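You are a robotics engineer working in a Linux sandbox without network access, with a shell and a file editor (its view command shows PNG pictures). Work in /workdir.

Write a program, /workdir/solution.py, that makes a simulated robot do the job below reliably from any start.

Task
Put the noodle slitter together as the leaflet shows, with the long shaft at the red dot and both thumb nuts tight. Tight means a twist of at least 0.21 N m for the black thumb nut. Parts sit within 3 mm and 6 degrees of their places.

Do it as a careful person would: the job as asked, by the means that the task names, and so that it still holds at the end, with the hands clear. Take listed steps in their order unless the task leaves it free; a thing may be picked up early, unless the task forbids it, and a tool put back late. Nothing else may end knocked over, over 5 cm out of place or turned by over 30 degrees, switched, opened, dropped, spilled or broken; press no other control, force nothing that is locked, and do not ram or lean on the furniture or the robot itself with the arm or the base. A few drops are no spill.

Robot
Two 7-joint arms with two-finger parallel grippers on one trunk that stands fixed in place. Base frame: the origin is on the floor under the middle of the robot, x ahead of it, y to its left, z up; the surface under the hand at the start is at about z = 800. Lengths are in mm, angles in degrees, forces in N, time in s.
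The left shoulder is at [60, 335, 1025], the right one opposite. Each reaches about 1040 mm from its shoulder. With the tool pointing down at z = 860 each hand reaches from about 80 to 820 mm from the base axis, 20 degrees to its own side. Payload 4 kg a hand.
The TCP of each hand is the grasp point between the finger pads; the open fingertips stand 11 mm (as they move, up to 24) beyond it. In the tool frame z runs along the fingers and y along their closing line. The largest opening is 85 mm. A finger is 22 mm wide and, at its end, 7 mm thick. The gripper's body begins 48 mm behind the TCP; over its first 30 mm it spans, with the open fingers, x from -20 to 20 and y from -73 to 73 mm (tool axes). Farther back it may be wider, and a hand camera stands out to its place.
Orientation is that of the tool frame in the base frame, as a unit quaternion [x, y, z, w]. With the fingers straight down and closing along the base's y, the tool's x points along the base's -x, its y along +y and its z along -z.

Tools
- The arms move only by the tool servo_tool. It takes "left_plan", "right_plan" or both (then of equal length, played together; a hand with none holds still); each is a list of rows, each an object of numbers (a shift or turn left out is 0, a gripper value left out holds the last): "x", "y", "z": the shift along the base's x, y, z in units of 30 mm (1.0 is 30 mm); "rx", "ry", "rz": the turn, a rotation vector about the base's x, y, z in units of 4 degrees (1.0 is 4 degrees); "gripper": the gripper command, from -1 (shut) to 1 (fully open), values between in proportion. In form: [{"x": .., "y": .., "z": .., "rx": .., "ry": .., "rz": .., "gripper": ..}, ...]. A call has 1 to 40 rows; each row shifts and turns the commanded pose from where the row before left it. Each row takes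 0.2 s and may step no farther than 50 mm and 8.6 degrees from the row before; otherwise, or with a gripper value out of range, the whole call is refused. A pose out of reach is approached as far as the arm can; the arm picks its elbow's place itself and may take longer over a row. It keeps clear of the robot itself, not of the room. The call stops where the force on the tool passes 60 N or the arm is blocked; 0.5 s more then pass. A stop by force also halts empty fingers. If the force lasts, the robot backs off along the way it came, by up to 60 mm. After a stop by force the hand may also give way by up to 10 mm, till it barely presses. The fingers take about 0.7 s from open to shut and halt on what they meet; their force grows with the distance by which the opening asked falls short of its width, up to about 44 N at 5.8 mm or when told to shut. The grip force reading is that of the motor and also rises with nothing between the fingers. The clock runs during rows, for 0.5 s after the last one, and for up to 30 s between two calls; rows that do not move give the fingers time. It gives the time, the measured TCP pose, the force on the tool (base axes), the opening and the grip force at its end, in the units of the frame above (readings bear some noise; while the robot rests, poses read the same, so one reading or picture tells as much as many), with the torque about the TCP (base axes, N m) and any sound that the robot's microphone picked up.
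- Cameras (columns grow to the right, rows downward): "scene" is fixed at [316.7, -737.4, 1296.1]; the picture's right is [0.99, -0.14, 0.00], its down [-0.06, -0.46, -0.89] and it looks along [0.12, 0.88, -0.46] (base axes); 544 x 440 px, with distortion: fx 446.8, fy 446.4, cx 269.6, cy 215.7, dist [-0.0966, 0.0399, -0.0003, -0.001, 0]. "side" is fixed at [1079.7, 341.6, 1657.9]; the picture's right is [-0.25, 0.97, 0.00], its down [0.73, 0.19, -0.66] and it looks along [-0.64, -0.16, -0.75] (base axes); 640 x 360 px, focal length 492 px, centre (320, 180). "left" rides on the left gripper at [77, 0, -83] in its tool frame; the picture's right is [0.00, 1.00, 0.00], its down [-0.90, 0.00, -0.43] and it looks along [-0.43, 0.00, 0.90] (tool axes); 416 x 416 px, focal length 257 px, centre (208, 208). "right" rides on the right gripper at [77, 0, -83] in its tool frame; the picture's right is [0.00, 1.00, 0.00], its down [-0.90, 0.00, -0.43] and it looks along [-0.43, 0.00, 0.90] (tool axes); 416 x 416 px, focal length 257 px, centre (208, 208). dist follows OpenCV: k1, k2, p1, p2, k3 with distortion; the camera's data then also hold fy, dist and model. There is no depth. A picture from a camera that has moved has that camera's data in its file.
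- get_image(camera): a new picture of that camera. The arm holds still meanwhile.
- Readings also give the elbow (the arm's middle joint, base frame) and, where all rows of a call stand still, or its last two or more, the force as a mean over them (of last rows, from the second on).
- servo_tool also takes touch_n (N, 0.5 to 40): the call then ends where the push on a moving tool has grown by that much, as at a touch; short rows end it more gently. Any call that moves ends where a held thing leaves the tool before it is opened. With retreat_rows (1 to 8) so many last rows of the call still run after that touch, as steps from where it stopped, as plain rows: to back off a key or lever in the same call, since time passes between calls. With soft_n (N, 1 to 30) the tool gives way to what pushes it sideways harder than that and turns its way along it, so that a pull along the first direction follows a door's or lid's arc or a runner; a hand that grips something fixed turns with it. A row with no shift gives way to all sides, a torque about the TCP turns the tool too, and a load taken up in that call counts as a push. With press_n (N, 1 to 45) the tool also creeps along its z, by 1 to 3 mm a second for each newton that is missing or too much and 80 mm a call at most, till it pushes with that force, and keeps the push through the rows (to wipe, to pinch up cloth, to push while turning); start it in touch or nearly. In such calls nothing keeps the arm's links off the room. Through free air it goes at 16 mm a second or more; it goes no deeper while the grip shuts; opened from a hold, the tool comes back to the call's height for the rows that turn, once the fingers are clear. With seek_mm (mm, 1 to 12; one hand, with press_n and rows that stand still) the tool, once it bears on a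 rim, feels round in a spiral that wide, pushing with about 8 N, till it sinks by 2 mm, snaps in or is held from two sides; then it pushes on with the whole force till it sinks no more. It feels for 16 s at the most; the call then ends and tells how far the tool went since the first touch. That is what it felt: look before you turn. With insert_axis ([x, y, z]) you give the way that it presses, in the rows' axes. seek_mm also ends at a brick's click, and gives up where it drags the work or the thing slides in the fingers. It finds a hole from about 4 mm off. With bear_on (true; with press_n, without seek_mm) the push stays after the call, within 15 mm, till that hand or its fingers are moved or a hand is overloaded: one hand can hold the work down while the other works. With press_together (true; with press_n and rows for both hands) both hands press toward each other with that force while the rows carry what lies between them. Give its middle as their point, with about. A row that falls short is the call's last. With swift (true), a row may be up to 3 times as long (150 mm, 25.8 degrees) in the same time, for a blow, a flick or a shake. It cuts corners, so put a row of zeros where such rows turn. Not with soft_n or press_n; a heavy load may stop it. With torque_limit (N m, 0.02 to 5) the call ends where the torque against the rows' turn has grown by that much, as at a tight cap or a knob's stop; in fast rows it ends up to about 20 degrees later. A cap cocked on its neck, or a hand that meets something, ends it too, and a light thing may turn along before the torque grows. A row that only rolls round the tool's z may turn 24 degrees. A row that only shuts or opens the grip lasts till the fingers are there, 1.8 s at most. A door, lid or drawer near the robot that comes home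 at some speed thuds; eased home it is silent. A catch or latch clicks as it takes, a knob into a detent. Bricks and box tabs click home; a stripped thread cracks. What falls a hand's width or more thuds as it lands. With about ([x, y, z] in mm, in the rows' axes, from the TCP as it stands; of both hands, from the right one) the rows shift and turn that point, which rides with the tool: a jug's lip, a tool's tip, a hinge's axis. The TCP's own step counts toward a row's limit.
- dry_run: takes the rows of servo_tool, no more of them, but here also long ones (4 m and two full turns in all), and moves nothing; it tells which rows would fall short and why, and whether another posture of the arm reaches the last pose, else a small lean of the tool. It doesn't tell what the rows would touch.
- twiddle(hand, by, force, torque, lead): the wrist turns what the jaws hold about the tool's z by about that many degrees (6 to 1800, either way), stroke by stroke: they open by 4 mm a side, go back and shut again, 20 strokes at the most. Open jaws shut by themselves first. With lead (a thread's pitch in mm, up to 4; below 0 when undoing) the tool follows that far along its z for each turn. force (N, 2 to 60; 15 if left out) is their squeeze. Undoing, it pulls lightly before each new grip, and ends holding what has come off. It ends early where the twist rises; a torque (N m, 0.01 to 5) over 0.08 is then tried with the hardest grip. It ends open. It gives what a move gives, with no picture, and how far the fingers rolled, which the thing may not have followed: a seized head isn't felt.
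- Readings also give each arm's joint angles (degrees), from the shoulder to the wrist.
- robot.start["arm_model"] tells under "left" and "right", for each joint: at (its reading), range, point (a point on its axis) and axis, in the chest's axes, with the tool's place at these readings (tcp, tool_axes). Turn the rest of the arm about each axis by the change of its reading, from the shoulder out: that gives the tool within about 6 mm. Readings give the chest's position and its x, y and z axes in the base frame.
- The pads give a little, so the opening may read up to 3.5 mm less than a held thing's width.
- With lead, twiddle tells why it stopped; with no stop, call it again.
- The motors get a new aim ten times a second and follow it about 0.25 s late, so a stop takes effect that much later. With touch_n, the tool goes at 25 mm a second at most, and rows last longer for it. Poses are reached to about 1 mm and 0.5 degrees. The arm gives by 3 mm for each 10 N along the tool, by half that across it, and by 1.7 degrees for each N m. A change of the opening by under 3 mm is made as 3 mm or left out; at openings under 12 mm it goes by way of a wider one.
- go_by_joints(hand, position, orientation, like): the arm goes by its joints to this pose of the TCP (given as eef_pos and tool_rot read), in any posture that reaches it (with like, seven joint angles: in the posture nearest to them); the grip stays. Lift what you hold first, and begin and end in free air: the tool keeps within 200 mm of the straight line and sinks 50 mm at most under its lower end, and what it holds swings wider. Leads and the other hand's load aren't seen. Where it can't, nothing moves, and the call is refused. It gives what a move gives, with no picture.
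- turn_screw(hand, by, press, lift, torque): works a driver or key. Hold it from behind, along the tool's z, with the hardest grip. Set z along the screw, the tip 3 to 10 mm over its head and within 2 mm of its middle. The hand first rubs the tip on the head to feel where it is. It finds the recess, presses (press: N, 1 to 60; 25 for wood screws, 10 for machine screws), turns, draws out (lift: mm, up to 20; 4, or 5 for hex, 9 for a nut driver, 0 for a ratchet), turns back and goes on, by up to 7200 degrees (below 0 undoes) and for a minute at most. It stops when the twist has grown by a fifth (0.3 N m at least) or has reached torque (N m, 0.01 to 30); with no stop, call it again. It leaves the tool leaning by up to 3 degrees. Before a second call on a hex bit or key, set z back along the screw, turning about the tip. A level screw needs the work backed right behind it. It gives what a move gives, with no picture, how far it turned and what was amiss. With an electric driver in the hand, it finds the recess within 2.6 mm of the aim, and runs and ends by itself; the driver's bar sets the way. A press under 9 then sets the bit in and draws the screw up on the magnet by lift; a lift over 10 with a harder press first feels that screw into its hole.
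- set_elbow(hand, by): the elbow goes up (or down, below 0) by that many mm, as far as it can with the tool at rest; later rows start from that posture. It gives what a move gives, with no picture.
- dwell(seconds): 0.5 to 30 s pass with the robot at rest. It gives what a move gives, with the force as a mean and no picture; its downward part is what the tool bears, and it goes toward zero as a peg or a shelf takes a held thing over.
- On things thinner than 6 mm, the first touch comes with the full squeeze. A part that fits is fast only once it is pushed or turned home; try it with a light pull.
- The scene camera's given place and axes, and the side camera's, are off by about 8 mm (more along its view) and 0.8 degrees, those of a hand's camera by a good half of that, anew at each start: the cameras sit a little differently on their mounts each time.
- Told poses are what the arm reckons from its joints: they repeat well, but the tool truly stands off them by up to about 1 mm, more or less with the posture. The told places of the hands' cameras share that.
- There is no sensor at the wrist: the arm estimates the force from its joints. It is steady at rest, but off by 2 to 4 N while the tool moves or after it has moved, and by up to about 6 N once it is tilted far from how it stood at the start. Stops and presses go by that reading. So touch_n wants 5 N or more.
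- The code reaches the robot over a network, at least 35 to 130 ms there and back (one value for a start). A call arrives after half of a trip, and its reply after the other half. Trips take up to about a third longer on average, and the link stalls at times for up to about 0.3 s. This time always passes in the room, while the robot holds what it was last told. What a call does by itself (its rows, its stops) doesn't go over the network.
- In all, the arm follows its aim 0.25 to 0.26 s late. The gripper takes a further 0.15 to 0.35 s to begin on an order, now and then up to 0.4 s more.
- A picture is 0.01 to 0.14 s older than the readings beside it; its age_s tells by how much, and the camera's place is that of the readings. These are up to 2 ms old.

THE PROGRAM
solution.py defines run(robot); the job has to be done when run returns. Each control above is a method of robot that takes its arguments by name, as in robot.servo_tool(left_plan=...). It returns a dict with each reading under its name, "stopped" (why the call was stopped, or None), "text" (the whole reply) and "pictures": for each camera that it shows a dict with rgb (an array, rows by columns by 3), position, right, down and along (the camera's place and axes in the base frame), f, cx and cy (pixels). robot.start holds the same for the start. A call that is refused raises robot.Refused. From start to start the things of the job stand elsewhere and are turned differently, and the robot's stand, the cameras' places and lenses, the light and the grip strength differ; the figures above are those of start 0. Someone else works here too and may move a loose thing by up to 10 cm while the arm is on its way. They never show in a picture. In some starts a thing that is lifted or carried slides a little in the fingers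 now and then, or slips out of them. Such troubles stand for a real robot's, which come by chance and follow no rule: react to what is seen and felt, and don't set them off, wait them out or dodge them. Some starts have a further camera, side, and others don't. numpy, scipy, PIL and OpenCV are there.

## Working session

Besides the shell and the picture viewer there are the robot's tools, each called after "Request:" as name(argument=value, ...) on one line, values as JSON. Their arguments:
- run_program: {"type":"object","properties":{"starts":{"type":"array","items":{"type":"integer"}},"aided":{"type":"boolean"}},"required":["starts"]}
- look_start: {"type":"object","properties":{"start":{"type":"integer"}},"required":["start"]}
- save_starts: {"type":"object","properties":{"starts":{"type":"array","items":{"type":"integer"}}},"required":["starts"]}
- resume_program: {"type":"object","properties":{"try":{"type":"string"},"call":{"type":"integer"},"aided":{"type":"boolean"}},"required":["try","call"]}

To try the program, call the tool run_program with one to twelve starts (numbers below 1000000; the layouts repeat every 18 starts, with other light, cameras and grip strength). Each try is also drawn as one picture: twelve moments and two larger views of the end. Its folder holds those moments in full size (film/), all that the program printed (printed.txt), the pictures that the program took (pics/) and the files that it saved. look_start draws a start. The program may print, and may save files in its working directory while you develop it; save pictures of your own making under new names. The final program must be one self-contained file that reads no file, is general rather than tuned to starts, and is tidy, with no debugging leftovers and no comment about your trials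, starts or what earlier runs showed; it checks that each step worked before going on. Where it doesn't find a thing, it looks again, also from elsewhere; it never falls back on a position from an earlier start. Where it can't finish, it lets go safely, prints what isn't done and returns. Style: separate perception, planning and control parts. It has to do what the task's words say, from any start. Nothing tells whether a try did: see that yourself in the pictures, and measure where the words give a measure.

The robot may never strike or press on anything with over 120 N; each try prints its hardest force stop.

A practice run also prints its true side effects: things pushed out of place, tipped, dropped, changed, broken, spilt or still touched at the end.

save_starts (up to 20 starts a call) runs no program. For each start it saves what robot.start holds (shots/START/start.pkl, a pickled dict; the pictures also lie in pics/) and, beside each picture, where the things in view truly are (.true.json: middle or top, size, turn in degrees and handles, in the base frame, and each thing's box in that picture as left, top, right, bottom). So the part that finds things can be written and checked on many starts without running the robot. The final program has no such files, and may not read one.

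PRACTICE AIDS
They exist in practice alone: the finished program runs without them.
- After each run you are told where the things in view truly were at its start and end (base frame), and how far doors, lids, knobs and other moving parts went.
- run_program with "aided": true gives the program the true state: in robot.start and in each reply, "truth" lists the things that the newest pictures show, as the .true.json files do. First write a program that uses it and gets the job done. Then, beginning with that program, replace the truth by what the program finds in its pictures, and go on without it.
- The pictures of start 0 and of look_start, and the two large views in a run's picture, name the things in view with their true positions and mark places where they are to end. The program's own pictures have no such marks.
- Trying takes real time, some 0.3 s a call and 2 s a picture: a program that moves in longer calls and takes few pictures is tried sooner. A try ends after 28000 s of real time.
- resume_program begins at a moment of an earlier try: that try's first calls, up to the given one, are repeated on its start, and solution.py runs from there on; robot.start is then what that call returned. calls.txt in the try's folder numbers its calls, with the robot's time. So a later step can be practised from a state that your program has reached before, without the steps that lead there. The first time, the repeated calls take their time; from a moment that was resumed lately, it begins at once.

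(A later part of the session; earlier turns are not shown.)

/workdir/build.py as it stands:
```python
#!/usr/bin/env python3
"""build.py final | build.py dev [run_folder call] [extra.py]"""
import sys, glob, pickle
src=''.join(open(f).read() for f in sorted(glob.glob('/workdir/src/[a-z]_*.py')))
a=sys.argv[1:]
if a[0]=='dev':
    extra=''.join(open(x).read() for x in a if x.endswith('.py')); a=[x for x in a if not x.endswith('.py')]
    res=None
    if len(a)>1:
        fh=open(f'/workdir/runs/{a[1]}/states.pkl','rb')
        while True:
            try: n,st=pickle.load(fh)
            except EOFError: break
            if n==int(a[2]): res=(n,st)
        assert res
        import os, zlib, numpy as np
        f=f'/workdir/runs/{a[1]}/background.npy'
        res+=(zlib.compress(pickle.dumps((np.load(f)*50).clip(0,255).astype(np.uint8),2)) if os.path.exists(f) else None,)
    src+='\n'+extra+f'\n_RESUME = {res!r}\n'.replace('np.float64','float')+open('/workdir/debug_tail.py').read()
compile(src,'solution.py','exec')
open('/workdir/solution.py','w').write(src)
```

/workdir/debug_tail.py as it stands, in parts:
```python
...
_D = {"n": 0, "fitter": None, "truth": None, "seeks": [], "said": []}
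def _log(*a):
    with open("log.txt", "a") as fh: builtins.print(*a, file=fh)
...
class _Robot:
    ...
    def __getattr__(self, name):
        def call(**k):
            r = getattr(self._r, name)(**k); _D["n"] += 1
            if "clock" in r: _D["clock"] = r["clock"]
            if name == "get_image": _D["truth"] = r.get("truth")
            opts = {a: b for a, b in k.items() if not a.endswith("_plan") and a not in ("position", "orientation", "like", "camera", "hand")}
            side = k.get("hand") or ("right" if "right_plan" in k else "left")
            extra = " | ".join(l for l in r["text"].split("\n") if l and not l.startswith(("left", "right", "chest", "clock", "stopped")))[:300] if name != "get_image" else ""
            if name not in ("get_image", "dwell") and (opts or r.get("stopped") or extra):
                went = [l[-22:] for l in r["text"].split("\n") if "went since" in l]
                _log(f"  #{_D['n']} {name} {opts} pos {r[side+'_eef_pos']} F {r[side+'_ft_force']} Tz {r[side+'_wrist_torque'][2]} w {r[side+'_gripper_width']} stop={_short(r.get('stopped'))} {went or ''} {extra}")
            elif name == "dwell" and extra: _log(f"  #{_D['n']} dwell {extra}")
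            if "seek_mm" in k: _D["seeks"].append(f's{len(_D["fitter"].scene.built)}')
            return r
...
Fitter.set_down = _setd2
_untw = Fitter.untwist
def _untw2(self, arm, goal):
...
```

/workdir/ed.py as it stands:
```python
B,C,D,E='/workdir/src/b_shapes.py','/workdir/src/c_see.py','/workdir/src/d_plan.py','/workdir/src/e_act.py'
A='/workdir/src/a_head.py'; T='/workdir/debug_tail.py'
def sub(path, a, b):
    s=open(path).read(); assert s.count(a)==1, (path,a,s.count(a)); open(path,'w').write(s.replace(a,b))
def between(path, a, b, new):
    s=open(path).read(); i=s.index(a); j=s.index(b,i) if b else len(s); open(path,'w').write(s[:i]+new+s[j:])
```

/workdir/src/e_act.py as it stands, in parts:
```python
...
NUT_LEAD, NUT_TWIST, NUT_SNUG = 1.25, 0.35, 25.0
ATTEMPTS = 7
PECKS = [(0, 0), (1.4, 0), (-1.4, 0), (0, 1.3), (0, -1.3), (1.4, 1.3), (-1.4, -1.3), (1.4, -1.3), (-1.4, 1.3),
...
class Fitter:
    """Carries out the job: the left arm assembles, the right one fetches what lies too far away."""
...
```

```bash
cd /workdir && python3 - <<'EOF'
from ed import *
sub(E,"ATTEMPTS = 7","ATTEMPTS = 10")
sub(T,'''            if name == "get_image": _D["truth"]''','''            if "left_wrist_torque" in r: _D.setdefault("tz", []).append(r["left_wrist_torque"][2])
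            if name == "get_image": _D["truth"]''')
sub(T,'''_untw = Fitter''','''_screw = Fitter.screw_down
def _screw2(self):
    _screw(self); _log("  SNUG", _D["tz"][-3:])
Fitter.screw_down = _screw2
_untw = Fitter''')
EOF
python3 build.py dev; rm -rf runs/01[3-7]_start*/pics runs/019_start*/pics
```

```text
(no output)
```

Request:
run_program(starts=[78,79,80,81,83,84,85,86,88,89,90,91])

```text
start 78: the program ran to its end; ended at 1969 s after 768 calls; force stops 0; side effects: none; picture: runs/029_start78/film.png
truly, at the start (base frame, mm): slitter frame middle [547.0, 94.0, 865.0], turned -30.0 degrees; short shaft middle [646.0, 457.0, 861.0], turned -87.0 degrees; long shaft middle [649.0, 407.0, 871.0], turned -87.0 degrees; steel slitting ring middle [495.0, 523.0, 806.0], turned 49.0 degrees; blue spacer middle [507.0, -148.0, 806.0], turned 3.0 degrees; steel slitting ring middle [434.0, 320.0, 806.0], turned -7.0 degrees; blue spacer middle [460.0, -350.0, 806.0], turned 31.0 degrees; steel slitting ring middle [357.0, 416.0, 806.0], turned -27.0 degrees; blue spacer middle [363.0, -235.0, 806.0], turned -40.0 degrees; steel slitting ring middle [492.0, 433.0, 806.0], turned 76.0 degrees; blue spacer middle [521.0, 291.0, 806.0], turned -145.0 degrees; steel slitting ring middle [401.0, 156.0, 806.0], turned -90.0 degrees; blue spacer middle [408.0, -140.0, 806.0], turned 29.0 degrees; red gear middle [645.0, -155.0, 806.0], turned -54.0 degrees; red gear middle [710.0, -233.0, 806.0], turned 130.0 degrees; bearing plate middle [493.0, -54.0, 805.0], turned 9.0 degrees
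truly, at the end (base frame, mm): slitter frame middle [547.0, 94.0, 865.0], turned -30.0 degrees; short shaft middle [530.0, 104.0, 869.0], turned -176.0 degrees; long shaft middle [564.0, 84.0, 879.0], turned -120.0 degrees; steel slitting ring middle [530.0, 104.0, 881.0], turned -12.0 degrees; blue spacer middle [529.0, 104.0, 844.0], turned 13.0 degrees; steel slitting ring middle [565.0, 84.0, 844.0], turned -52.0 degrees; blue spacer middle [564.0, 84.0, 881.0], turned 76.0 degrees; steel slitting ring middle [564.0, 84.0, 869.0], turned -78.0 degrees; blue spacer middle [530.0, 104.0, 869.0], turned 2.0 degrees; steel slitting ring middle [530.0, 104.0, 856.0], turned 31.0 degrees; blue spacer middle [565.0, 84.0, 832.0], turned -165.0 degrees; steel slitting ring middle [529.0, 104.0, 832.0], turned -46.0 degrees; blue spacer middle [564.0, 84.0, 857.0], turned 58.0 degrees; red gear middle [530.0, 104.0, 893.0], turned -18.0 degrees; red gear middle [564.0, 84.0, 893.0], turned -165.0 degrees; bearing plate middle [547.0, 94.0, 907.0], turned -30.0 degrees
#228 Trouble with the spacer: the spacer slipped out of the fingers
#423 Trouble with the bush: the bush slipped out of the fingers
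#567 Trouble with the nut: the nut slipped out of the fingers
#613 Trouble with the nut: the nut slipped out of the fingers
#768 The slitter is assembled.
END calls 768 t 1969.4 pecks [0, 0] untwists 2

start 79: the program ran to its end; ended at 1377 s after 512 calls; force stops 0; side effects: none; picture: runs/029_start79/film.png
truly, at the start (base frame, mm): slitter frame middle [485.0, 187.0, 865.0], turned -94.0 degrees; short shaft middle [584.0, 458.0, 861.0], turned -66.0 degrees; long shaft middle [604.0, 413.0, 871.0], turned -66.0 degrees; steel slitting ring middle [323.0, 230.0, 806.0], turned -90.0 degrees; blue spacer middle [548.0, 57.0, 806.0], turned -88.0 degrees; steel slitting ring middle [532.0, 612.0, 806.0], turned -121.0 degrees; blue spacer middle [341.0, -101.0, 806.0], turned 92.0 degrees; steel slitting ring middle [321.0, 533.0, 806.0], turned 66.0 degrees; blue spacer middle [604.0, 44.0, 806.0], turned 4.0 degrees; steel slitting ring middle [344.0, 403.0, 806.0], turned 134.0 degrees; blue spacer middle [527.0, -146.0, 806.0], turned 152.0 degrees; steel slitting ring middle [657.0, 209.0, 806.0], turned -58.0 degrees; blue spacer middle [407.0, -123.0, 806.0], turned 142.0 degrees; red gear middle [502.0, -8.0, 806.0], turned 71.0 degrees; red gear middle [475.0, -262.0, 806.0], turned 4.0 degrees; bearing plate middle [673.0, -209.0, 805.0], turned 36.0 degrees
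truly, at the end (base frame, mm): slitter frame middle [485.0, 187.0, 865.0], turned -94.0 degrees; short shaft middle [486.0, 207.0, 869.0], turned -115.0 degrees; long shaft middle [483.0, 167.0, 879.0], turned 176.0 degrees; steel slitting ring middle [487.0, 207.0, 832.0], turned -168.0 degrees; blue spacer middle [483.0, 167.0, 832.0], turned -142.0 degrees; steel slitting ring middle [487.0, 207.0, 881.0], turned 115.0 degrees; blue spacer middle [486.0, 207.0, 869.0], turned 58.0 degrees; steel slitting ring middle [483.0, 167.0, 869.0], turned -56.0 degrees; blue spacer middle [486.0, 207.0, 844.0], turned -59.0 degrees; steel slitting ring middle [486.0, 207.0, 856.0], turned 25.0 degrees; blue spacer middle [483.0, 167.0, 881.0], turned 103.0 degrees; steel slitting ring middle [483.0, 167.0, 844.0], turned 0.0 degrees; blue spacer middle [483.0, 167.0, 857.0], turned 104.0 degrees; red gear middle [486.0, 207.0, 893.0], turned 6.0 degrees; red gear middle [483.0, 167.0, 893.0], turned -26.0 degrees; bearing plate middle [485.0, 187.0, 907.0], turned -94.0 degrees
#229 Trouble with the spacer: the spacer is not where it was
#512 The slitter is assembled.
END calls 512 t 1377.0 pecks [18, 18, 18] untwists 1

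start 80: the program ran to its end; ended at 1253 s after 468 calls; force stops 0; side effects: none; picture: runs/029_start80/film.png
truly, at the start (base frame, mm): slitter frame middle [524.0, 104.0, 865.0], turned -145.0 degrees; short shaft middle [543.0, 532.0, 861.0], turned -101.0 degrees; long shaft middle [534.0, 483.0, 871.0], turned -101.0 degrees; steel slitting ring middle [330.0, 593.0, 806.0], turned -115.0 degrees; blue spacer middle [459.0, -25.0, 806.0], turned 88.0 degrees; steel slitting ring middle [316.0, 277.0, 806.0], turned 113.0 degrees; blue spacer middle [535.0, -296.0, 806.0], turned 90.0 degrees; steel slitting ring middle [272.0, 438.0, 806.0], turned 71.0 degrees; blue spacer middle [353.0, 140.0, 806.0], turned 71.0 degrees; steel slitting ring middle [355.0, 404.0, 806.0], turned 12.0 degrees; blue spacer middle [324.0, -133.0, 806.0], turned 166.0 degrees; steel slitting ring middle [461.0, 269.0, 806.0], turned 77.0 degrees; blue spacer middle [277.0, 152.0, 806.0], turned 26.0 degrees; red gear middle [401.0, -197.0, 806.0], turned 112.0 degrees; red gear middle [285.0, 23.0, 806.0], turned -33.0 degrees; bearing plate middle [562.0, -184.0, 805.0], turned 12.0 degrees
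truly, at the end (base frame, mm): slitter frame middle [524.0, 104.0, 865.0], turned -145.0 degrees; short shaft middle [541.0, 115.0, 869.0], turned -109.0 degrees; long shaft middle [508.0, 92.0, 879.0], turned -55.0 degrees; steel slitting ring middle [541.0, 115.0, 881.0], turned -126.0 degrees; blue spacer middle [508.0, 92.0, 832.0], turned -156.0 degrees; steel slitting ring middle [508.0, 92.0, 844.0], turned 166.0 degrees; blue spacer middle [508.0, 92.0, 881.0], turned -160.0 degrees; steel slitting ring middle [508.0, 92.0, 869.0], turned 79.0 degrees; blue spacer middle [541.0, 115.0, 844.0], turned 151.0 degrees; steel slitting ring middle [541.0, 115.0, 856.0], turned 32.0 degrees; blue spacer middle [541.0, 115.0, 869.0], turned -100.0 degrees; steel slitting ring middle [541.0, 116.0, 832.0], turned 128.0 degrees; blue spacer middle [508.0, 92.0, 857.0], turned 110.0 degrees; red gear middle [508.0, 92.0, 893.0], turned -166.0 degrees; red gear middle [541.0, 115.0, 893.0], turned 69.0 degrees; bearing plate middle [525.0, 103.0, 907.0], turned 35.0 degrees
#468 The slitter is assembled.
END calls 468 t 1252.5 pecks [] untwists None

start 81: the program ran to its end; ended at 1517 s after 556 calls; force stops 0; side effects: none; picture: runs/029_start81/film.png
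truly, at the start (base frame, mm): slitter frame middle [427.0, 204.0, 865.0], turned 89.0 degrees; short shaft middle [475.0, 518.0, 861.0], turned -81.0 degrees; long shaft middle [484.0, 468.0, 871.0], turned -81.0 degrees; steel slitting ring middle [503.0, 592.0, 806.0], turned 166.0 degrees; blue spacer middle [328.0, 110.0, 806.0], turned 171.0 degrees; steel slitting ring middle [347.0, 507.0, 806.0], turned -103.0 degrees; blue spacer middle [308.0, -107.0, 806.0], turned -6.0 degrees; steel slitting ring middle [293.0, 404.0, 806.0], turned 6.0 degrees; blue spacer middle [274.0, -178.0, 806.0], turned 139.0 degrees; steel slitting ring middle [378.0, 371.0, 806.0], turned -110.0 degrees; blue spacer middle [575.0, 217.0, 806.0], turned -22.0 degrees; steel slitting ring middle [356.0, 591.0, 806.0], turned -39.0 degrees; blue spacer middle [269.0, 120.0, 806.0], turned 94.0 degrees; red gear middle [434.0, -287.0, 806.0], turned 32.0 degrees; red gear middle [391.0, -152.0, 806.0], turned -60.0 degrees; bearing plate middle [492.0, 12.0, 805.0], turned 155.0 degrees
truly, at the end (base frame, mm): slitter frame middle [427.0, 204.0, 865.0], turned 89.0 degrees; short shaft middle [427.0, 184.0, 869.0], turned 113.0 degrees; long shaft middle [428.0, 224.0, 879.0], turned 180.0 degrees; steel slitting ring middle [427.0, 184.0, 881.0], turned 29.0 degrees; blue spacer middle [428.0, 224.0, 832.0], turned 130.0 degrees; steel slitting ring middle [427.0, 184.0, 856.0], turned 170.0 degrees; blue spacer middle [427.0, 184.0, 869.0], turned -37.0 degrees; steel slitting ring middle [428.0, 224.0, 844.0], turned -104.0 degrees; blue spacer middle [428.0, 224.0, 881.0], turned 107.0 degrees; steel slitting ring middle [427.0, 184.0, 832.0], turned 162.0 degrees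; blue spacer middle [427.0, 184.0, 844.0], turned -101.0 degrees; steel slitting ring middle [428.0, 225.0, 869.0], turned -173.0 degrees; blue spacer middle [428.0, 224.0, 857.0], turned 43.0 degrees; red gear middle [428.0, 224.0, 893.0], turned -23.0 degrees; red gear middle [427.0, 184.0, 893.0], turned -103.0 degrees; bearing plate middle [428.0, 205.0, 907.0], turned 89.0 degrees
#191 Trouble with the ring: the fingers missed the ring
#238 Trouble with the ring: the ring slipped out of the fingers
#556 The slitter is assembled.
END calls 556 t 1516.8 pecks [17] untwists 2

start 83: the program ran to its end; ended at 1382 s after 547 calls; force stops 0; side effects: none; picture: runs/029_start83/film.png
truly, at the start (base frame, mm): slitter frame middle [550.0, 98.0, 865.0], turned -86.0 degrees; short shaft middle [599.0, 425.0, 861.0], turned -106.0 degrees; long shaft middle [585.0, 377.0, 871.0], turned -106.0 degrees; steel slitting ring middle [364.0, 456.0, 806.0], turned -107.0 degrees; blue spacer middle [437.0, 248.0, 806.0], turned 88.0 degrees; steel slitting ring middle [339.0, 228.0, 806.0], turned -83.0 degrees; blue spacer middle [312.0, -100.0, 806.0], turned 120.0 degrees; steel slitting ring middle [449.0, 336.0, 806.0], turned -167.0 degrees; blue spacer middle [550.0, -246.0, 806.0], turned -73.0 degrees; steel slitting ring middle [333.0, 533.0, 806.0], turned -167.0 degrees; blue spacer middle [378.0, -121.0, 806.0], turned 29.0 degrees; steel slitting ring middle [325.0, 367.0, 806.0], turned -79.0 degrees; blue spacer middle [371.0, 45.0, 806.0], turned -116.0 degrees; red gear middle [452.0, -8.0, 806.0], turned -168.0 degrees; red gear middle [614.0, -48.0, 806.0], turned -5.0 degrees; bearing plate middle [537.0, -149.0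, 805.0], turned -9.0 degrees
truly, at the end (base frame, mm): slitter frame middle [550.0, 98.0, 865.0], turned -86.0 degrees; short shaft middle [549.0, 118.0, 869.0], turned 125.0 degrees; long shaft middle [552.0, 78.0, 879.0], turned -176.0 degrees; steel slitting ring middle [552.0, 78.0, 869.0], turned 151.0 degrees; blue spacer middle [549.0, 118.0, 844.0], turned 32.0 degrees; steel slitting ring middle [549.0, 118.0, 832.0], turned -158.0 degrees; blue spacer middle [549.0, 118.0, 869.0], turned 94.0 degrees; steel slitting ring middle [552.0, 78.0, 844.0], turned 113.0 degrees; blue spacer middle [552.0, 78.0, 881.0], turned -99.0 degrees; steel slitting ring middle [549.0, 118.0, 881.0], turned 77.0 degrees; blue spacer middle [552.0, 78.0, 857.0], turned 5.0 degrees; steel slitting ring middle [549.0, 118.0, 856.0], turned -166.0 degrees; blue spacer middle [552.0, 78.0, 832.0], turned -160.0 degrees; red gear middle [549.0, 118.0, 893.0], turned 150.0 degrees; red gear middle [552.0, 78.0, 893.0], turned -62.0 degrees; bearing plate middle [551.0, 98.0, 907.0], turned -86.0 degrees
#178 Trouble with the ring: the ring is not where it was
#547 The slitter is assembled.
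END calls 547 t 1382.3 pecks [14, 14, 14, 's15', 17, 18] untwists 2

start 84: the program ran to its end; ended at 1413 s after 515 calls; force stops 0; side effects: none; picture: runs/029_start84/film.png
truly, at the start (base frame, mm): slitter frame middle [661.0, 181.0, 865.0], turned -110.0 degrees; short shaft middle [651.0, 510.0, 861.0], turned -74.0 degrees; long shaft middle [664.0, 462.0, 871.0], turned -74.0 degrees; steel slitting ring middle [469.0, 401.0, 806.0], turned -117.0 degrees; blue spacer middle [644.0, 31.0, 806.0], turned 33.0 degrees; steel slitting ring middle [559.0, 475.0, 806.0], turned 109.0 degrees; blue spacer middle [495.0, -339.0, 806.0], turned -160.0 degrees; steel slitting ring middle [435.0, 237.0, 806.0], turned -24.0 degrees; blue spacer middle [539.0, 178.0, 806.0], turned -160.0 degrees; steel slitting ring middle [568.0, 399.0, 806.0], turned 164.0 degrees; blue spacer middle [418.0, 329.0, 806.0], turned 51.0 degrees; steel slitting ring middle [470.0, 570.0, 806.0], turned -79.0 degrees; blue spacer middle [570.0, -228.0, 806.0], turned 15.0 degrees; red gear middle [454.0, -150.0, 806.0], turned 52.0 degrees; red gear middle [419.0, -59.0, 806.0], turned 32.0 degrees; bearing plate middle [637.0, -93.0, 805.0], turned -20.0 degrees
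truly, at the end (base frame, mm): slitter frame middle [661.0, 181.0, 865.0], turned -110.0 degrees; short shaft middle [668.0, 200.0, 869.0], turned -80.0 degrees; long shaft middle [654.0, 162.0, 879.0], turned -20.0 degrees; steel slitting ring middle [668.0, 200.0, 856.0], turned -64.0 degrees; blue spacer middle [668.0, 200.0, 844.0], turned 174.0 degrees; steel slitting ring middle [654.0, 162.0, 869.0], turned 164.0 degrees; blue spacer middle [654.0, 162.0, 881.0], turned -15.0 degrees; steel slitting ring middle [668.0, 200.0, 832.0], turned 46.0 degrees; blue spacer middle [654.0, 162.0, 832.0], turned -127.0 degrees; steel slitting ring middle [654.0, 162.0, 844.0], turned -92.0 degrees; blue spacer middle [654.0, 162.0, 857.0], turned 115.0 degrees; steel slitting ring middle [668.0, 200.0, 881.0], turned -38.0 degrees; blue spacer middle [668.0, 200.0, 869.0], turned 145.0 degrees; red gear middle [654.0, 162.0, 893.0], turned -178.0 degrees; red gear middle [668.0, 200.0, 893.0], turned 149.0 degrees; bearing plate middle [661.0, 181.0, 907.0], turned 70.0 degrees
#131 Trouble with the ring: the fingers missed the ring
#515 The slitter is assembled.
END calls 515 t 1412.8 pecks [] untwists 2

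start 85: the program ran to its end; ended at 1325 s after 479 calls; force stops 0; side effects: none; picture: runs/029_start85/film.png
truly, at the start (base frame, mm): slitter frame middle [441.0, 219.0, 865.0], turned -98.0 degrees; short shaft middle [644.0, 524.0, 861.0], turned -88.0 degrees; long shaft middle [646.0, 474.0, 871.0], turned -88.0 degrees; steel slitting ring middle [389.0, 564.0, 806.0], turned -146.0 degrees; blue spacer middle [553.0, -198.0, 806.0], turned -109.0 degrees; steel slitting ring middle [551.0, 336.0, 806.0], turned -162.0 degrees; blue spacer middle [335.0, -214.0, 806.0], turned 83.0 degrees; steel slitting ring middle [590.0, 630.0, 806.0], turned 169.0 degrees; blue spacer middle [536.0, -273.0, 806.0], turned -24.0 degrees; steel slitting ring middle [485.0, 610.0, 806.0], turned 127.0 degrees; blue spacer middle [300.0, 12.0, 806.0], turned 126.0 degrees; steel slitting ring middle [302.0, 543.0, 806.0], turned -61.0 degrees; blue spacer middle [310.0, 95.0, 806.0], turned -179.0 degrees; red gear middle [375.0, -86.0, 806.0], turned -25.0 degrees; red gear middle [406.0, 45.0, 806.0], turned 107.0 degrees; bearing plate middle [630.0, -77.0, 805.0], turned 82.0 degrees
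truly, at the end (base frame, mm): slitter frame middle [441.0, 219.0, 865.0], turned -98.0 degrees; short shaft middle [444.0, 239.0, 869.0], turned 105.0 degrees; long shaft middle [437.0, 199.0, 879.0], turned 172.0 degrees; steel slitting ring middle [438.0, 199.0, 844.0], turned 85.0 degrees; blue spacer middle [444.0, 239.0, 869.0], turned -145.0 degrees; steel slitting ring middle [444.0, 239.0, 832.0], turned 134.0 degrees; blue spacer middle [438.0, 199.0, 857.0], turned 42.0 degrees; steel slitting ring middle [444.0, 239.0, 881.0], turned 36.0 degrees; blue spacer middle [438.0, 199.0, 881.0], turned -47.0 degrees; steel slitting ring middle [438.0, 199.0, 869.0], turned 0.0 degrees; blue spacer middle [444.0, 239.0, 844.0], turned 100.0 degrees; steel slitting ring middle [444.0, 239.0, 856.0], turned 160.0 degrees; blue spacer middle [438.0, 199.0, 832.0], turned 124.0 degrees; red gear middle [438.0, 199.0, 893.0], turned -53.0 degrees; red gear middle [444.0, 239.0, 893.0], turned 48.0 degrees; bearing plate middle [440.0, 219.0, 907.0], turned -98.0 degrees
#479 The slitter is assembled.
END calls 479 t 1324.5 pecks [] untwists None

start 86: the program ran to its end; ended at 1187 s after 447 calls; force stops 0; side effects: none; picture: runs/029_start86/film.png
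truly, at the start (base frame, mm): slitter frame middle [462.0, 216.0, 865.0], turned -10.0 degrees; short shaft middle [600.0, 500.0, 861.0], turned -111.0 degrees; long shaft middle [582.0, 453.0, 871.0], turned -111.0 degrees; steel slitting ring middle [430.0, 544.0, 806.0], turned -165.0 degrees; blue spacer middle [292.0, -13.0, 806.0], turned -119.0 degrees; steel slitting ring middle [318.0, 375.0, 806.0], turned 90.0 degrees; blue spacer middle [485.0, 28.0, 806.0], turned 48.0 degrees; steel slitting ring middle [455.0, 368.0, 806.0], turned 170.0 degrees; blue spacer middle [358.0, -232.0, 806.0], turned 156.0 degrees; steel slitting ring middle [584.0, 84.0, 806.0], turned -62.0 degrees; blue spacer middle [613.0, 152.0, 806.0], turned 69.0 degrees; steel slitting ring middle [320.0, 638.0, 806.0], turned 157.0 degrees; blue spacer middle [644.0, -144.0, 806.0], turned -34.0 degrees; red gear middle [372.0, 63.0, 806.0], turned -111.0 degrees; red gear middle [253.0, -93.0, 806.0], turned 118.0 degrees; bearing plate middle [535.0, -173.0, 805.0], turned 85.0 degrees
truly, at the end (base frame, mm): slitter frame middle [462.0, 216.0, 865.0], turned -10.0 degrees; short shaft middle [443.0, 219.0, 869.0], turned -167.0 degrees; long shaft middle [482.0, 212.0, 879.0], turned -100.0 degrees; steel slitting ring middle [482.0, 213.0, 869.0], turned 156.0 degrees; blue spacer middle [482.0, 213.0, 857.0], turned -68.0 degrees; steel slitting ring middle [443.0, 219.0, 856.0], turned 80.0 degrees; blue spacer middle [443.0, 219.0, 844.0], turned 63.0 degrees; steel slitting ring middle [443.0, 219.0, 832.0], turned 121.0 degrees; blue spacer middle [443.0, 219.0, 869.0], turned -153.0 degrees; steel slitting ring middle [482.0, 213.0, 844.0], turned -42.0 degrees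; blue spacer middle [482.0, 213.0, 832.0], turned 125.0 degrees; steel slitting ring middle [443.0, 219.0, 881.0], turned 102.0 degrees; blue spacer middle [482.0, 212.0, 881.0], turned 3.0 degrees; red gear middle [443.0, 219.0, 893.0], turned -89.0 degrees; red gear middle [482.0, 212.0, 893.0], turned 170.0 degrees; bearing plate middle [463.0, 216.0, 907.0], turned 170.0 degrees
#447 The slitter is assembled.
END calls 447 t 1186.9 pecks [] untwists None

start 88: the program ran to its end; ended at 1367 s after 499 calls; force stops 0; side effects: none; picture: runs/029_start88/film.png
truly, at the start (base frame, mm): slitter frame middle [452.0, 132.0, 865.0], turned -92.0 degrees; short shaft middle [594.0, 480.0, 861.0], turned -89.0 degrees; long shaft middle [595.0, 430.0, 871.0], turned -89.0 degrees; steel slitting ring middle [346.0, -7.0, 806.0], turned 100.0 degrees; blue spacer middle [405.0, -176.0, 806.0], turned -71.0 degrees; steel slitting ring middle [261.0, 432.0, 806.0], turned 105.0 degrees; blue spacer middle [337.0, -271.0, 806.0], turned -37.0 degrees; steel slitting ring middle [452.0, 403.0, 806.0], turned 42.0 degrees; blue spacer middle [273.0, -147.0, 806.0], turned -152.0 degrees; steel slitting ring middle [701.0, 491.0, 806.0], turned -43.0 degrees; blue spacer middle [371.0, -341.0, 806.0], turned -55.0 degrees; steel slitting ring middle [340.0, 356.0, 806.0], turned 106.0 degrees; blue spacer middle [334.0, 166.0, 806.0], turned 83.0 degrees; red gear middle [555.0, 237.0, 806.0], turned 98.0 degrees; red gear middle [374.0, -92.0, 806.0], turned -99.0 degrees; bearing plate middle [564.0, -33.0, 805.0], turned 99.0 degrees
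truly, at the end (base frame, mm): slitter frame middle [452.0, 132.0, 865.0], turned -92.0 degrees; short shaft middle [453.0, 152.0, 869.0], turned 121.0 degrees; long shaft middle [451.0, 112.0, 879.0], turned 177.0 degrees; steel slitting ring middle [453.0, 152.0, 832.0], turned 50.0 degrees; blue spacer middle [453.0, 152.0, 844.0], turned -108.0 degrees; steel slitting ring middle [451.0, 112.0, 869.0], turned -17.0 degrees; blue spacer middle [453.0, 152.0, 869.0], turned -71.0 degrees; steel slitting ring middle [453.0, 152.0, 856.0], turned -65.0 degrees; blue spacer middle [451.0, 112.0, 857.0], turned 176.0 degrees; steel slitting ring middle [453.0, 152.0, 881.0], turned 162.0 degrees; blue spacer middle [451.0, 112.0, 881.0], turned -77.0 degrees; steel slitting ring middle [451.0, 112.0, 844.0], turned 8.0 degrees; blue spacer middle [451.0, 112.0, 832.0], turned 38.0 degrees; red gear middle [453.0, 152.0, 893.0], turned -36.0 degrees; red gear middle [451.0, 112.0, 893.0], turned -138.0 degrees; bearing plate middle [452.0, 131.0, 907.0], turned 87.0 degrees
#288 Trouble with the gear: the gear slipped out of the fingers
#499 The slitter is assembled.
END calls 499 t 1366.8 pecks [0, 18] untwists 1

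start 89: the program ran to its end; ended at 1295 s after 492 calls; force stops 0; side effects: none; picture: runs/029_start89/film.png
truly, at the start (base frame, mm): slitter frame middle [522.0, 175.0, 865.0], turned -89.0 degrees; short shaft middle [614.0, 449.0, 861.0], turned -87.0 degrees; long shaft middle [617.0, 399.0, 871.0], turned -87.0 degrees; steel slitting ring middle [524.0, 345.0, 806.0], turned -113.0 degrees; blue spacer middle [656.0, -239.0, 806.0], turned -140.0 degrees; steel slitting ring middle [680.0, 570.0, 806.0], turned -161.0 degrees; blue spacer middle [476.0, 8.0, 806.0], turned -99.0 degrees; steel slitting ring middle [488.0, 535.0, 806.0], turned 22.0 degrees; blue spacer middle [676.0, -23.0, 806.0], turned 43.0 degrees; steel slitting ring middle [596.0, -37.0, 806.0], turned 104.0 degrees; blue spacer middle [421.0, 172.0, 806.0], turned 16.0 degrees; steel slitting ring middle [654.0, 112.0, 806.0], turned 110.0 degrees; blue spacer middle [404.0, -141.0, 806.0], turned -98.0 degrees; red gear middle [493.0, -62.0, 806.0], turned 27.0 degrees; red gear middle [735.0, -140.0, 806.0], turned 165.0 degrees; bearing plate middle [553.0, -165.0, 805.0], turned -170.0 degrees
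truly, at the end (base frame, mm): slitter frame middle [522.0, 175.0, 865.0], turned -89.0 degrees; short shaft middle [521.0, 195.0, 869.0], turned 125.0 degrees; long shaft middle [522.0, 155.0, 879.0], turned -178.0 degrees; steel slitting ring middle [523.0, 155.0, 844.0], turned 136.0 degrees; blue spacer middle [522.0, 155.0, 881.0], turned -169.0 degrees; steel slitting ring middle [521.0, 195.0, 881.0], turned 96.0 degrees; blue spacer middle [521.0, 195.0, 844.0], turned -142.0 degrees; steel slitting ring middle [522.0, 155.0, 869.0], turned -102.0 degrees; blue spacer middle [521.0, 195.0, 869.0], turned 16.0 degrees; steel slitting ring middle [521.0, 195.0, 856.0], turned 46.0 degrees; blue spacer middle [522.0, 155.0, 832.0], turned 5.0 degrees; steel slitting ring middle [521.0, 195.0, 832.0], turned 38.0 degrees; blue spacer middle [522.0, 155.0, 857.0], turned -130.0 degrees; red gear middle [521.0, 195.0, 893.0], turned -10.0 degrees; red gear middle [522.0, 155.0, 893.0], turned 159.0 degrees; bearing plate middle [522.0, 175.0, 907.0], turned 92.0 degrees
#492 The slitter is assembled.
END calls 492 t 1294.8 pecks [19, 19] untwists None

start 90: the program ran to its end; ended at 3796 s after 1326 calls; force stops 0; side effects: none; picture: runs/029_start90/film.png
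truly, at the start (base frame, mm): slitter frame middle [541.0, 163.0, 865.0], turned -45.0 degrees; short shaft middle [582.0, 546.0, 861.0], turned -71.0 degrees; long shaft middle [598.0, 498.0, 871.0], turned -71.0 degrees; steel slitting ring middle [489.0, 529.0, 806.0], turned 142.0 degrees; blue spacer middle [708.0, -89.0, 806.0], turned 47.0 degrees; steel slitting ring middle [368.0, 583.0, 806.0], turned 44.0 degrees; blue spacer middle [391.0, 139.0, 806.0], turned 16.0 degrees; steel slitting ring middle [313.0, 341.0, 806.0], turned -176.0 degrees; blue spacer middle [522.0, -183.0, 806.0], turned -134.0 degrees; steel slitting ring middle [394.0, 57.0, 806.0], turned 100.0 degrees; blue spacer middle [339.0, -236.0, 806.0], turned 144.0 degrees; steel slitting ring middle [560.0, 628.0, 806.0], turned 157.0 degrees; blue spacer middle [317.0, 178.0, 806.0], turned 18.0 degrees; red gear middle [362.0, -84.0, 806.0], turned -10.0 degrees; red gear middle [406.0, -276.0, 806.0], turned -110.0 degrees; bearing plate middle [542.0, -47.0, 805.0], turned 92.0 degrees
truly, at the end (base frame, mm): slitter frame middle [541.0, 163.0, 865.0], turned -45.0 degrees; short shaft middle [527.0, 178.0, 869.0], turned -85.0 degrees; long shaft middle [555.0, 149.0, 879.0], turned -131.0 degrees; steel slitting ring middle [527.0, 178.0, 856.0], turned 62.0 degrees; blue spacer middle [527.0, 178.0, 869.0], turned 47.0 degrees; steel slitting ring middle [555.0, 149.0, 869.0], turned -46.0 degrees; blue spacer middle [555.0, 149.0, 832.0], turned -4.0 degrees; steel slitting ring middle [556.0, 149.0, 844.0], turned 141.0 degrees; blue spacer middle [555.0, 149.0, 881.0], turned -150.0 degrees; steel slitting ring middle [527.0, 178.0, 832.0], turned 98.0 degrees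; blue spacer middle [555.0, 149.0, 857.0], turned 155.0 degrees; steel slitting ring middle [527.0, 178.0, 881.0], turned 35.0 degrees; blue spacer middle [527.0, 178.0, 844.0], turned -3.0 degrees; red gear middle [527.0, 178.0, 893.0], turned 10.0 degrees; red gear middle [555.0, 149.0, 893.0], turned -90.0 degrees; bearing plate middle [541.0, 164.0, 907.0], turned 134.0 degrees
#1012 Trouble with the crank: the fingers missed the crank
#1073 Trouble with the crank: the fingers missed the crank
#1136 Trouble with the crank: the fingers missed the crank
#1199 Trouble with the crank: the fingers missed the crank
#1262 Trouble with the crank: the fingers missed the crank
#1323 Trouble with the crank: the fingers missed the crank
#1323 Stopped: the crank could not be fitted
#1326 Not fitted: crank
END calls 1326 t 3795.7 pecks [] untwists 18

start 91: the program ran to its end; ended at 1358 s after 503 calls; force stops 0; side effects: none; picture: runs/029_start91/film.png
truly, at the start (base frame, mm): slitter frame middle [563.0, 165.0, 865.0], turned 3.0 degrees; short shaft middle [611.0, 427.0, 861.0], turned -93.0 degrees; long shaft middle [608.0, 378.0, 871.0], turned -93.0 degrees; steel slitting ring middle [335.0, 209.0, 806.0], turned -110.0 degrees; blue spacer middle [383.0, 132.0, 806.0], turned 65.0 degrees; steel slitting ring middle [455.0, 389.0, 806.0], turned -11.0 degrees; blue spacer middle [624.0, -188.0, 806.0], turned 114.0 degrees; steel slitting ring middle [365.0, 314.0, 806.0], turned -127.0 degrees; blue spacer middle [361.0, -159.0, 806.0], turned -132.0 degrees; steel slitting ring middle [523.0, 497.0, 806.0], turned -9.0 degrees; blue spacer middle [436.0, -255.0, 806.0], turned -37.0 degrees; steel slitting ring middle [441.0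, 564.0, 806.0], turned -135.0 degrees; blue spacer middle [451.0, -3.0, 806.0], turned 8.0 degrees; red gear middle [588.0, -89.0, 806.0], turned 14.0 degrees; red gear middle [409.0, -372.0, 806.0], turned 147.0 degrees; bearing plate middle [614.0, -318.0, 805.0], turned 83.0 degrees
truly, at the end (base frame, mm): slitter frame middle [563.0, 165.0, 865.0], turned 3.0 degrees; short shaft middle [543.0, 164.0, 869.0], turned -146.0 degrees; long shaft middle [583.0, 166.0, 879.0], turned -87.0 degrees; steel slitting ring middle [543.0, 164.0, 832.0], turned -75.0 degrees; blue spacer middle [583.0, 167.0, 832.0], turned 97.0 degrees; steel slitting ring middle [583.0, 167.0, 844.0], turned -21.0 degrees; blue spacer middle [543.0, 165.0, 869.0], turned 129.0 degrees; steel slitting ring middle [543.0, 164.0, 856.0], turned -125.0 degrees; blue spacer middle [583.0, 167.0, 857.0], turned -75.0 degrees; steel slitting ring middle [583.0, 167.0, 869.0], turned -19.0 degrees; blue spacer middle [583.0, 167.0, 881.0], turned 27.0 degrees; steel slitting ring middle [543.0, 164.0, 881.0], turned -165.0 degrees; blue spacer middle [543.0, 165.0, 844.0], turned 53.0 degrees; red gear middle [543.0, 164.0, 893.0], turned 60.0 degrees; red gear middle [583.0, 167.0, 893.0], turned -62.0 degrees; bearing plate middle [563.0, 166.0, 907.0], turned -177.0 degrees
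#503 The slitter is assembled.
END calls 503 t 1358.1 pecks [0, 's15'] untwists None
```

```bash
cd /workdir && ls runs | tail -20 && ls runs/029_start90 && grep -nE ">>|== call|STRAY|RIGHTING|grip 0" runs/029_start90/log.txt | tail -120
```

```text
028_start72
028_start73
028_start74
028_start75
028_start76
028_start77
028_start82
028_start87
029_start78
029_start79
029_start80
029_start81
029_start83
029_start84
029_start85
029_start86
029_start88
029_start89
029_start90
029_start91
background.npy
calls.txt
film
film.png
fits.pkl
log.txt
looks.pkl
pics
printed.txt
solution.py
states.pkl
86:STRAY short shaft 212 [421.0, -119.0, 806.0] views [206, 208, 210, 212] 0.75 [ 420.97 -118.4   805.99] tilt 90 to -119 
87:  RIGHTING short shaft tilt 90: ('left', Pose(pos=array([ 429.16, -103.88,  827.62]), yaw=60.56533043783064, lean=np.float64(36.0)), (0, 0, 32), 12.0)
89:  #217 grip 0 -> 11.6 pos [ 429.7 -104.6  828.1]
98:STRAY short shaft 231 [449.0, -70.0, 855.0] views [225, 227, 229, 231] 0.77 [449.44 -70.15 854.59] tilt 0 to 0 
103:STRAY short shaft 240 [449.0, -70.0, 855.0] views [234, 236, 238, 240] 0.67 [449.41 -70.46 854.59] tilt 0 to 0 
105:  RIGHTING short shaft tilt 180: ('left', Pose(pos=array([446.34, -81.92, 831.42]), yaw=np.float64(75.0), lean=np.float64(36.0)), (0, 0, 94), 12.0)
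107:  #244 grip 0 -> 11.6 pos [446.2 -81.8 831.8]
113:STRAY short shaft 262 [453.0, 443.0, 806.0] views [254, 256, 260, 262] 0.72 [452.51 443.66 805.99] tilt 90 to -60 
115:STRAY short shaft 271 [453.0, 444.0, 806.0] views [265, 267, 269, 271] 0.75 [452.51 443.44 805.99] tilt 90 to -60 
116:  RIGHTING short shaft tilt 90: ('left', Pose(pos=array([445.84, 454.98, 827.62]), yaw=300.00741650414886, lean=np.float64(36.0)), (0, 0, 62), 12.0)
118:  #275 grip 0 -> 11.6 pos [446.6 455.1 827.8]
127:STRAY short shaft 289 [480.0, 396.0, 855.0] views [283, 285, 287, 289] 0.82 [480.82 395.13 854.59] tilt 0 to 0 
132:STRAY short shaft 298 [481.0, 395.0, 855.0] views [292, 294, 296, 298] 0.76 [480.68 395.26 854.59] tilt 0 to 0 
137:  #303 grip 0 -> 11.9 pos [479.9 395.3 885.2]
150:== call 321 t=908.9 step 1 build long shaft
154:  #326 grip 0 -> 11.9 pos [598.2 499.1 898.4]
169:== call 345 t=951.0 step 2 build spacer
172:  #350 grip 0 -> 30.9 pos [391.8 138.3 827.4]
185:== call 361 t=975.7 step 3 build ring
188:  #366 grip 0 -> 45.6 pos [395.2  56.7 824.6]
201:== call 377 t=1001.2 step 4 build ring
204:  #382 grip 0 -> 45.6 pos [313.3 340.4 824.4]
217:== call 395 t=1029.2 step 5 build spacer
220:  #400 grip 0 -> 31.3 pos [316.9 178.7 826.9]
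233:== call 417 t=1061.0 step 6 build spacer
236:  #422 grip 0 -> 31.6 pos [ 339.5 -235.6  826.7]
249:== call 435 t=1090.7 step 7 build ring
252:  #440 grip 0 -> 45.6 pos [490.2 528.6 824.1]
265:== call 453 t=1120.5 step 8 build ring
268:  #458 grip 0 -> 45.9 pos [368.6 583.5 825.1]
281:== call 469 t=1149.2 step 9 build spacer
284:  #475 grip 0 -> 31.3 pos [705.5 -89.8 829.6]
291:  #487 grip 0 -> 32.0 pos [451.7 -99.7 827.5]
304:== call 503 t=1215.9 step 10 build spacer
307:  #509 grip 0 -> 32.0 pos [ 522.2 -183.3  826.4]
314:  #521 grip 0 -> 30.9 pos [ 465.7 -161.5  827. ]
326:== call 532 t=1273.1 step 11 build ring
329:  #537 grip 0 -> 45.6 pos [560.  629.  824.8]
342:== call 555 t=1309.8 step 12 build gear
345:  #560 grip 0 -> 43.5 pos [363.  -85.1 824.8]
361:== call 572 t=1336.7 step 13 build gear
364:  #578 grip 0 -> 43.5 pos [ 406.5 -275.3  825.5]
371:  #590 grip 0 -> 43.5 pos [ 376.  -221.1  825.3]
387:== call 604 t=1399.3 step 14 build plate
390:  #609 grip 0 -> 39.4 pos [542.2 -46.7 825.2]
402:== call 623 t=1428.0 step 15 build bush
405:  #628 grip 0 -> 25.8 pos [453.5  14.2 835.6]
418:== call 641 t=1454.9 step 16 build bush
421:  #647 grip 0 -> 25.5 pos [ 624.5 -164.9  835. ]
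428:  #659 grip 0 -> 0.0 pos [540.8 -84.8 835.6]
429:>> Trouble with the bush: the fingers missed the bush
430:== call 659 t=1495.2 step 16 recover bush
436:STRAY bush 689 [458.0, -60.0, 809.0] views [683, 685, 687, 689] 0.94 [458.26 -60.07 809.09] tilt 0 to 0 
438:STRAY bush 699 [458.0, -60.0, 809.0] views [693, 695, 697, 699] 0.96 [457.99 -60.3  809.09] tilt 0 to 0 
441:  #704 grip 0 -> 25.5 pos [458.2 -61.  836. ]
454:== call 719 t=1633.6 step 17 build nut
457:  #724 grip 0 -> 29.6 pos [444.9 316.1 828.4]
467:  #736 grip 0 -> 29.6 pos [594.7 110.  941.5]
473:== call 741 t=1848.7 step 18 build nut
476:  #746 grip 0 -> 29.6 pos [330.8 249.9 828.7]
486:  #762 grip 0 -> 29.2 pos [488.9 217.1 941.8]
492:== call 767 t=2069.6 step 19 build crank
496:  #772 grip 0 -> 22.1 pos [618.4 441.  859.7]
500:>> Trouble with the crank: the crank slipped out of the fingers
501:== call 776 t=2083.2 step 19 recover crank
510:STRAY crank 808 [620.0, 270.0, 806.0] views [802, 804, 806, 808] 0.49 [616.26 305.07 873.  ] tilt 151 to 99 
511:STRAY crank 817 [616.0, 305.0, 873.0] views [811, 813, 815, 817] 0.41 [615.62 305.23 873.  ] tilt 151 to 99 
512:  RIGHTING crank tilt 151: ('left', Pose(pos=array([614.06, 314.76, 891.75]), yaw=99.28230391855212, lean=np.float64(-32.0)), (0, 0, 9), 22.0)
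514:  #821 grip 0 -> 0.0 pos [613.7 314.1 892.2]
515:>> Trouble with the crank: the fingers missed the crank
516:== call 821 t=2234.6 step 19 recover crank
526:STRAY crank 871 [616.0, 305.0, 873.0] views [865, 867, 869, 871] 0.51 [616.22 305.12 873.  ] tilt 151 to 99 
527:STRAY crank 880 [616.0, 305.0, 873.0] views [874, 876, 878, 880] 0.43 [614.87 304.8  873.  ] tilt 151 to 100 
528:  RIGHTING crank tilt 151: ('left', Pose(pos=array([613.14, 314.29, 891.75]), yaw=280.361942798443, lean=np.float64(32.0)), (0, 0, 9), 22.0)
530:  #884 grip 0 -> 0.0 pos [612.9 313.2 891.7]
531:>> Trouble with the crank: the fingers missed the crank
532:== call 884 t=2423.9 step 19 recover crank
541:STRAY crank 932 [615.0, 305.0, 873.0] views [926, 928, 930, 932] 0.52 [615.64 304.74 873.  ] tilt 151 to 100 
542:STRAY crank 941 [616.0, 305.0, 873.0] views [935, 937, 939, 941] 0.42 [614.72 304.96 873.  ] tilt 151 to 101 
543:  RIGHTING crank tilt 151: ('left', Pose(pos=array([613.61, 310.74, 893.58]), yaw=280.88768300377865, lean=np.float64(20.0)), (0, 0, 9), 22.0)
545:  #945 grip 0 -> 0.0 pos [613.8 310.1 894. ]
546:>> Trouble with the crank: the fingers missed the crank
547:== call 945 t=2615.4 step 19 recover crank
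559:STRAY crank 999 [615.0, 305.0, 873.0] views [993, 995, 997, 999] 0.51 [615.34 304.92 873.  ] tilt 151 to 100 
560:STRAY crank 1008 [615.0, 305.0, 873.0] views [1002, 1004, 1006, 1008] 0.42 [615.47 304.88 873.  ] tilt 151 to 100 
561:  RIGHTING crank tilt 151: ('left', Pose(pos=array([613.32, 317.65, 889.17]), yaw=99.53054469392151, lean=np.float64(-44.0)), (0, 0, 9), 22.0)
563:  #1012 grip 0 -> 0.0 pos [612.5 317.8 889.2]
564:>> Trouble with the crank: the fingers missed the crank
565:== call 1012 t=2840.7 step 19 recover crank
574:STRAY crank 1060 [615.0, 305.0, 873.0] views [1054, 1056, 1058, 1060] 0.52 [615.78 304.82 873.  ] tilt 151 to 100 
575:STRAY crank 1069 [616.0, 305.0, 873.0] views [1063, 1065, 1067, 1069] 0.42 [614.02 304.77 873.  ] tilt 151 to 102 
576:  RIGHTING crank tilt 151: ('left', Pose(pos=array([613.65, 306.55, 894.6 ]), yaw=281.9850319600689, lean=np.float64(8.0)), (0, 0, 9), 22.0)
578:  #1073 grip 0 -> 0.0 pos [613.7 306.5 894.7]
579:>> Trouble with the crank: the fingers missed the crank
580:== call 1073 t=3030.6 step 19 recover crank
590:STRAY crank 1123 [614.0, 305.0, 873.0] views [1117, 1119, 1121, 1123] 0.51 [615.81 304.98 873.  ] tilt 151 to 100 
591:STRAY crank 1132 [616.0, 305.0, 873.0] views [1126, 1128, 1130, 1132] 0.42 [614.28 304.92 873.  ] tilt 151 to 102 
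592:  RIGHTING crank tilt 151: ('left', Pose(pos=array([611.14, 320.25, 885.96]), yaw=101.59435686463286, lean=np.float64(-56.0)), (0, 0, 9), 22.0)
594:  #1136 grip 0 -> 0.0 pos [611.5 320.4 885.7]
595:>> Trouble with the crank: the fingers missed the crank
596:== call 1136 t=3216.4 step 19 recover crank
606:STRAY crank 1186 [614.0, 305.0, 873.0] views [1180, 1182, 1184, 1186] 0.51 [613.8  304.43 873.  ] tilt 151 to 103 
607:STRAY crank 1195 [614.0, 304.0, 873.0] views [1189, 1191, 1193, 1195] 0.41 [615.45 304.83 873.  ] tilt 151 to 100 
608:  RIGHTING crank tilt 151: ('left', Pose(pos=array([613.85, 314.35, 891.75]), yaw=99.57303745510555, lean=np.float64(-32.0)), (0, 0, 9), 22.0)
610:  #1199 grip 0 -> 0.0 pos [613.3 315.3 891.9]
611:>> Trouble with the crank: the fingers missed the crank
612:== call 1199 t=3409.4 step 19 recover crank
622:STRAY crank 1249 [615.0, 305.0, 873.0] views [1243, 1245, 1247, 1249] 0.51 [613.92 304.66 873.  ] tilt 151 to 103 
623:STRAY crank 1258 [614.0, 305.0, 873.0] views [1252, 1254, 1256, 1258] 0.43 [615.13 304.82 873.  ] tilt 151 to 100 
624:  RIGHTING crank tilt 151: ('left', Pose(pos=array([613.43, 314.33, 891.75]), yaw=280.1497552590435, lean=np.float64(32.0)), (0, 0, 9), 22.0)
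626:  #1262 grip 0 -> 0.0 pos [613.4 314.4 891.6]
627:>> Trouble with the crank: the fingers missed the crank
628:== call 1262 t=3594.9 step 19 recover crank
637:STRAY crank 1310 [615.0, 305.0, 873.0] views [1304, 1306, 1308, 1310] 0.51 [615.4  304.99 873.  ] tilt 151 to 100 
638:STRAY crank 1319 [615.0, 305.0, 873.0] views [1313, 1315, 1317, 1319] 0.42 [615.89 305.06 873.  ] tilt 151 to 99 
639:  RIGHTING crank tilt 151: ('left', Pose(pos=array([614.98, 310.87, 893.58]), yaw=278.96997536388267, lean=np.float64(20.0)), (0, 0, 9), 22.0)
641:  #1323 grip 0 -> 0.0 pos [614.6 311.3 893.4]
642:>> Trouble with the crank: the fingers missed the crank
643:>> Stopped: the crank could not be fitted
646:>> Not fitted: crank
```

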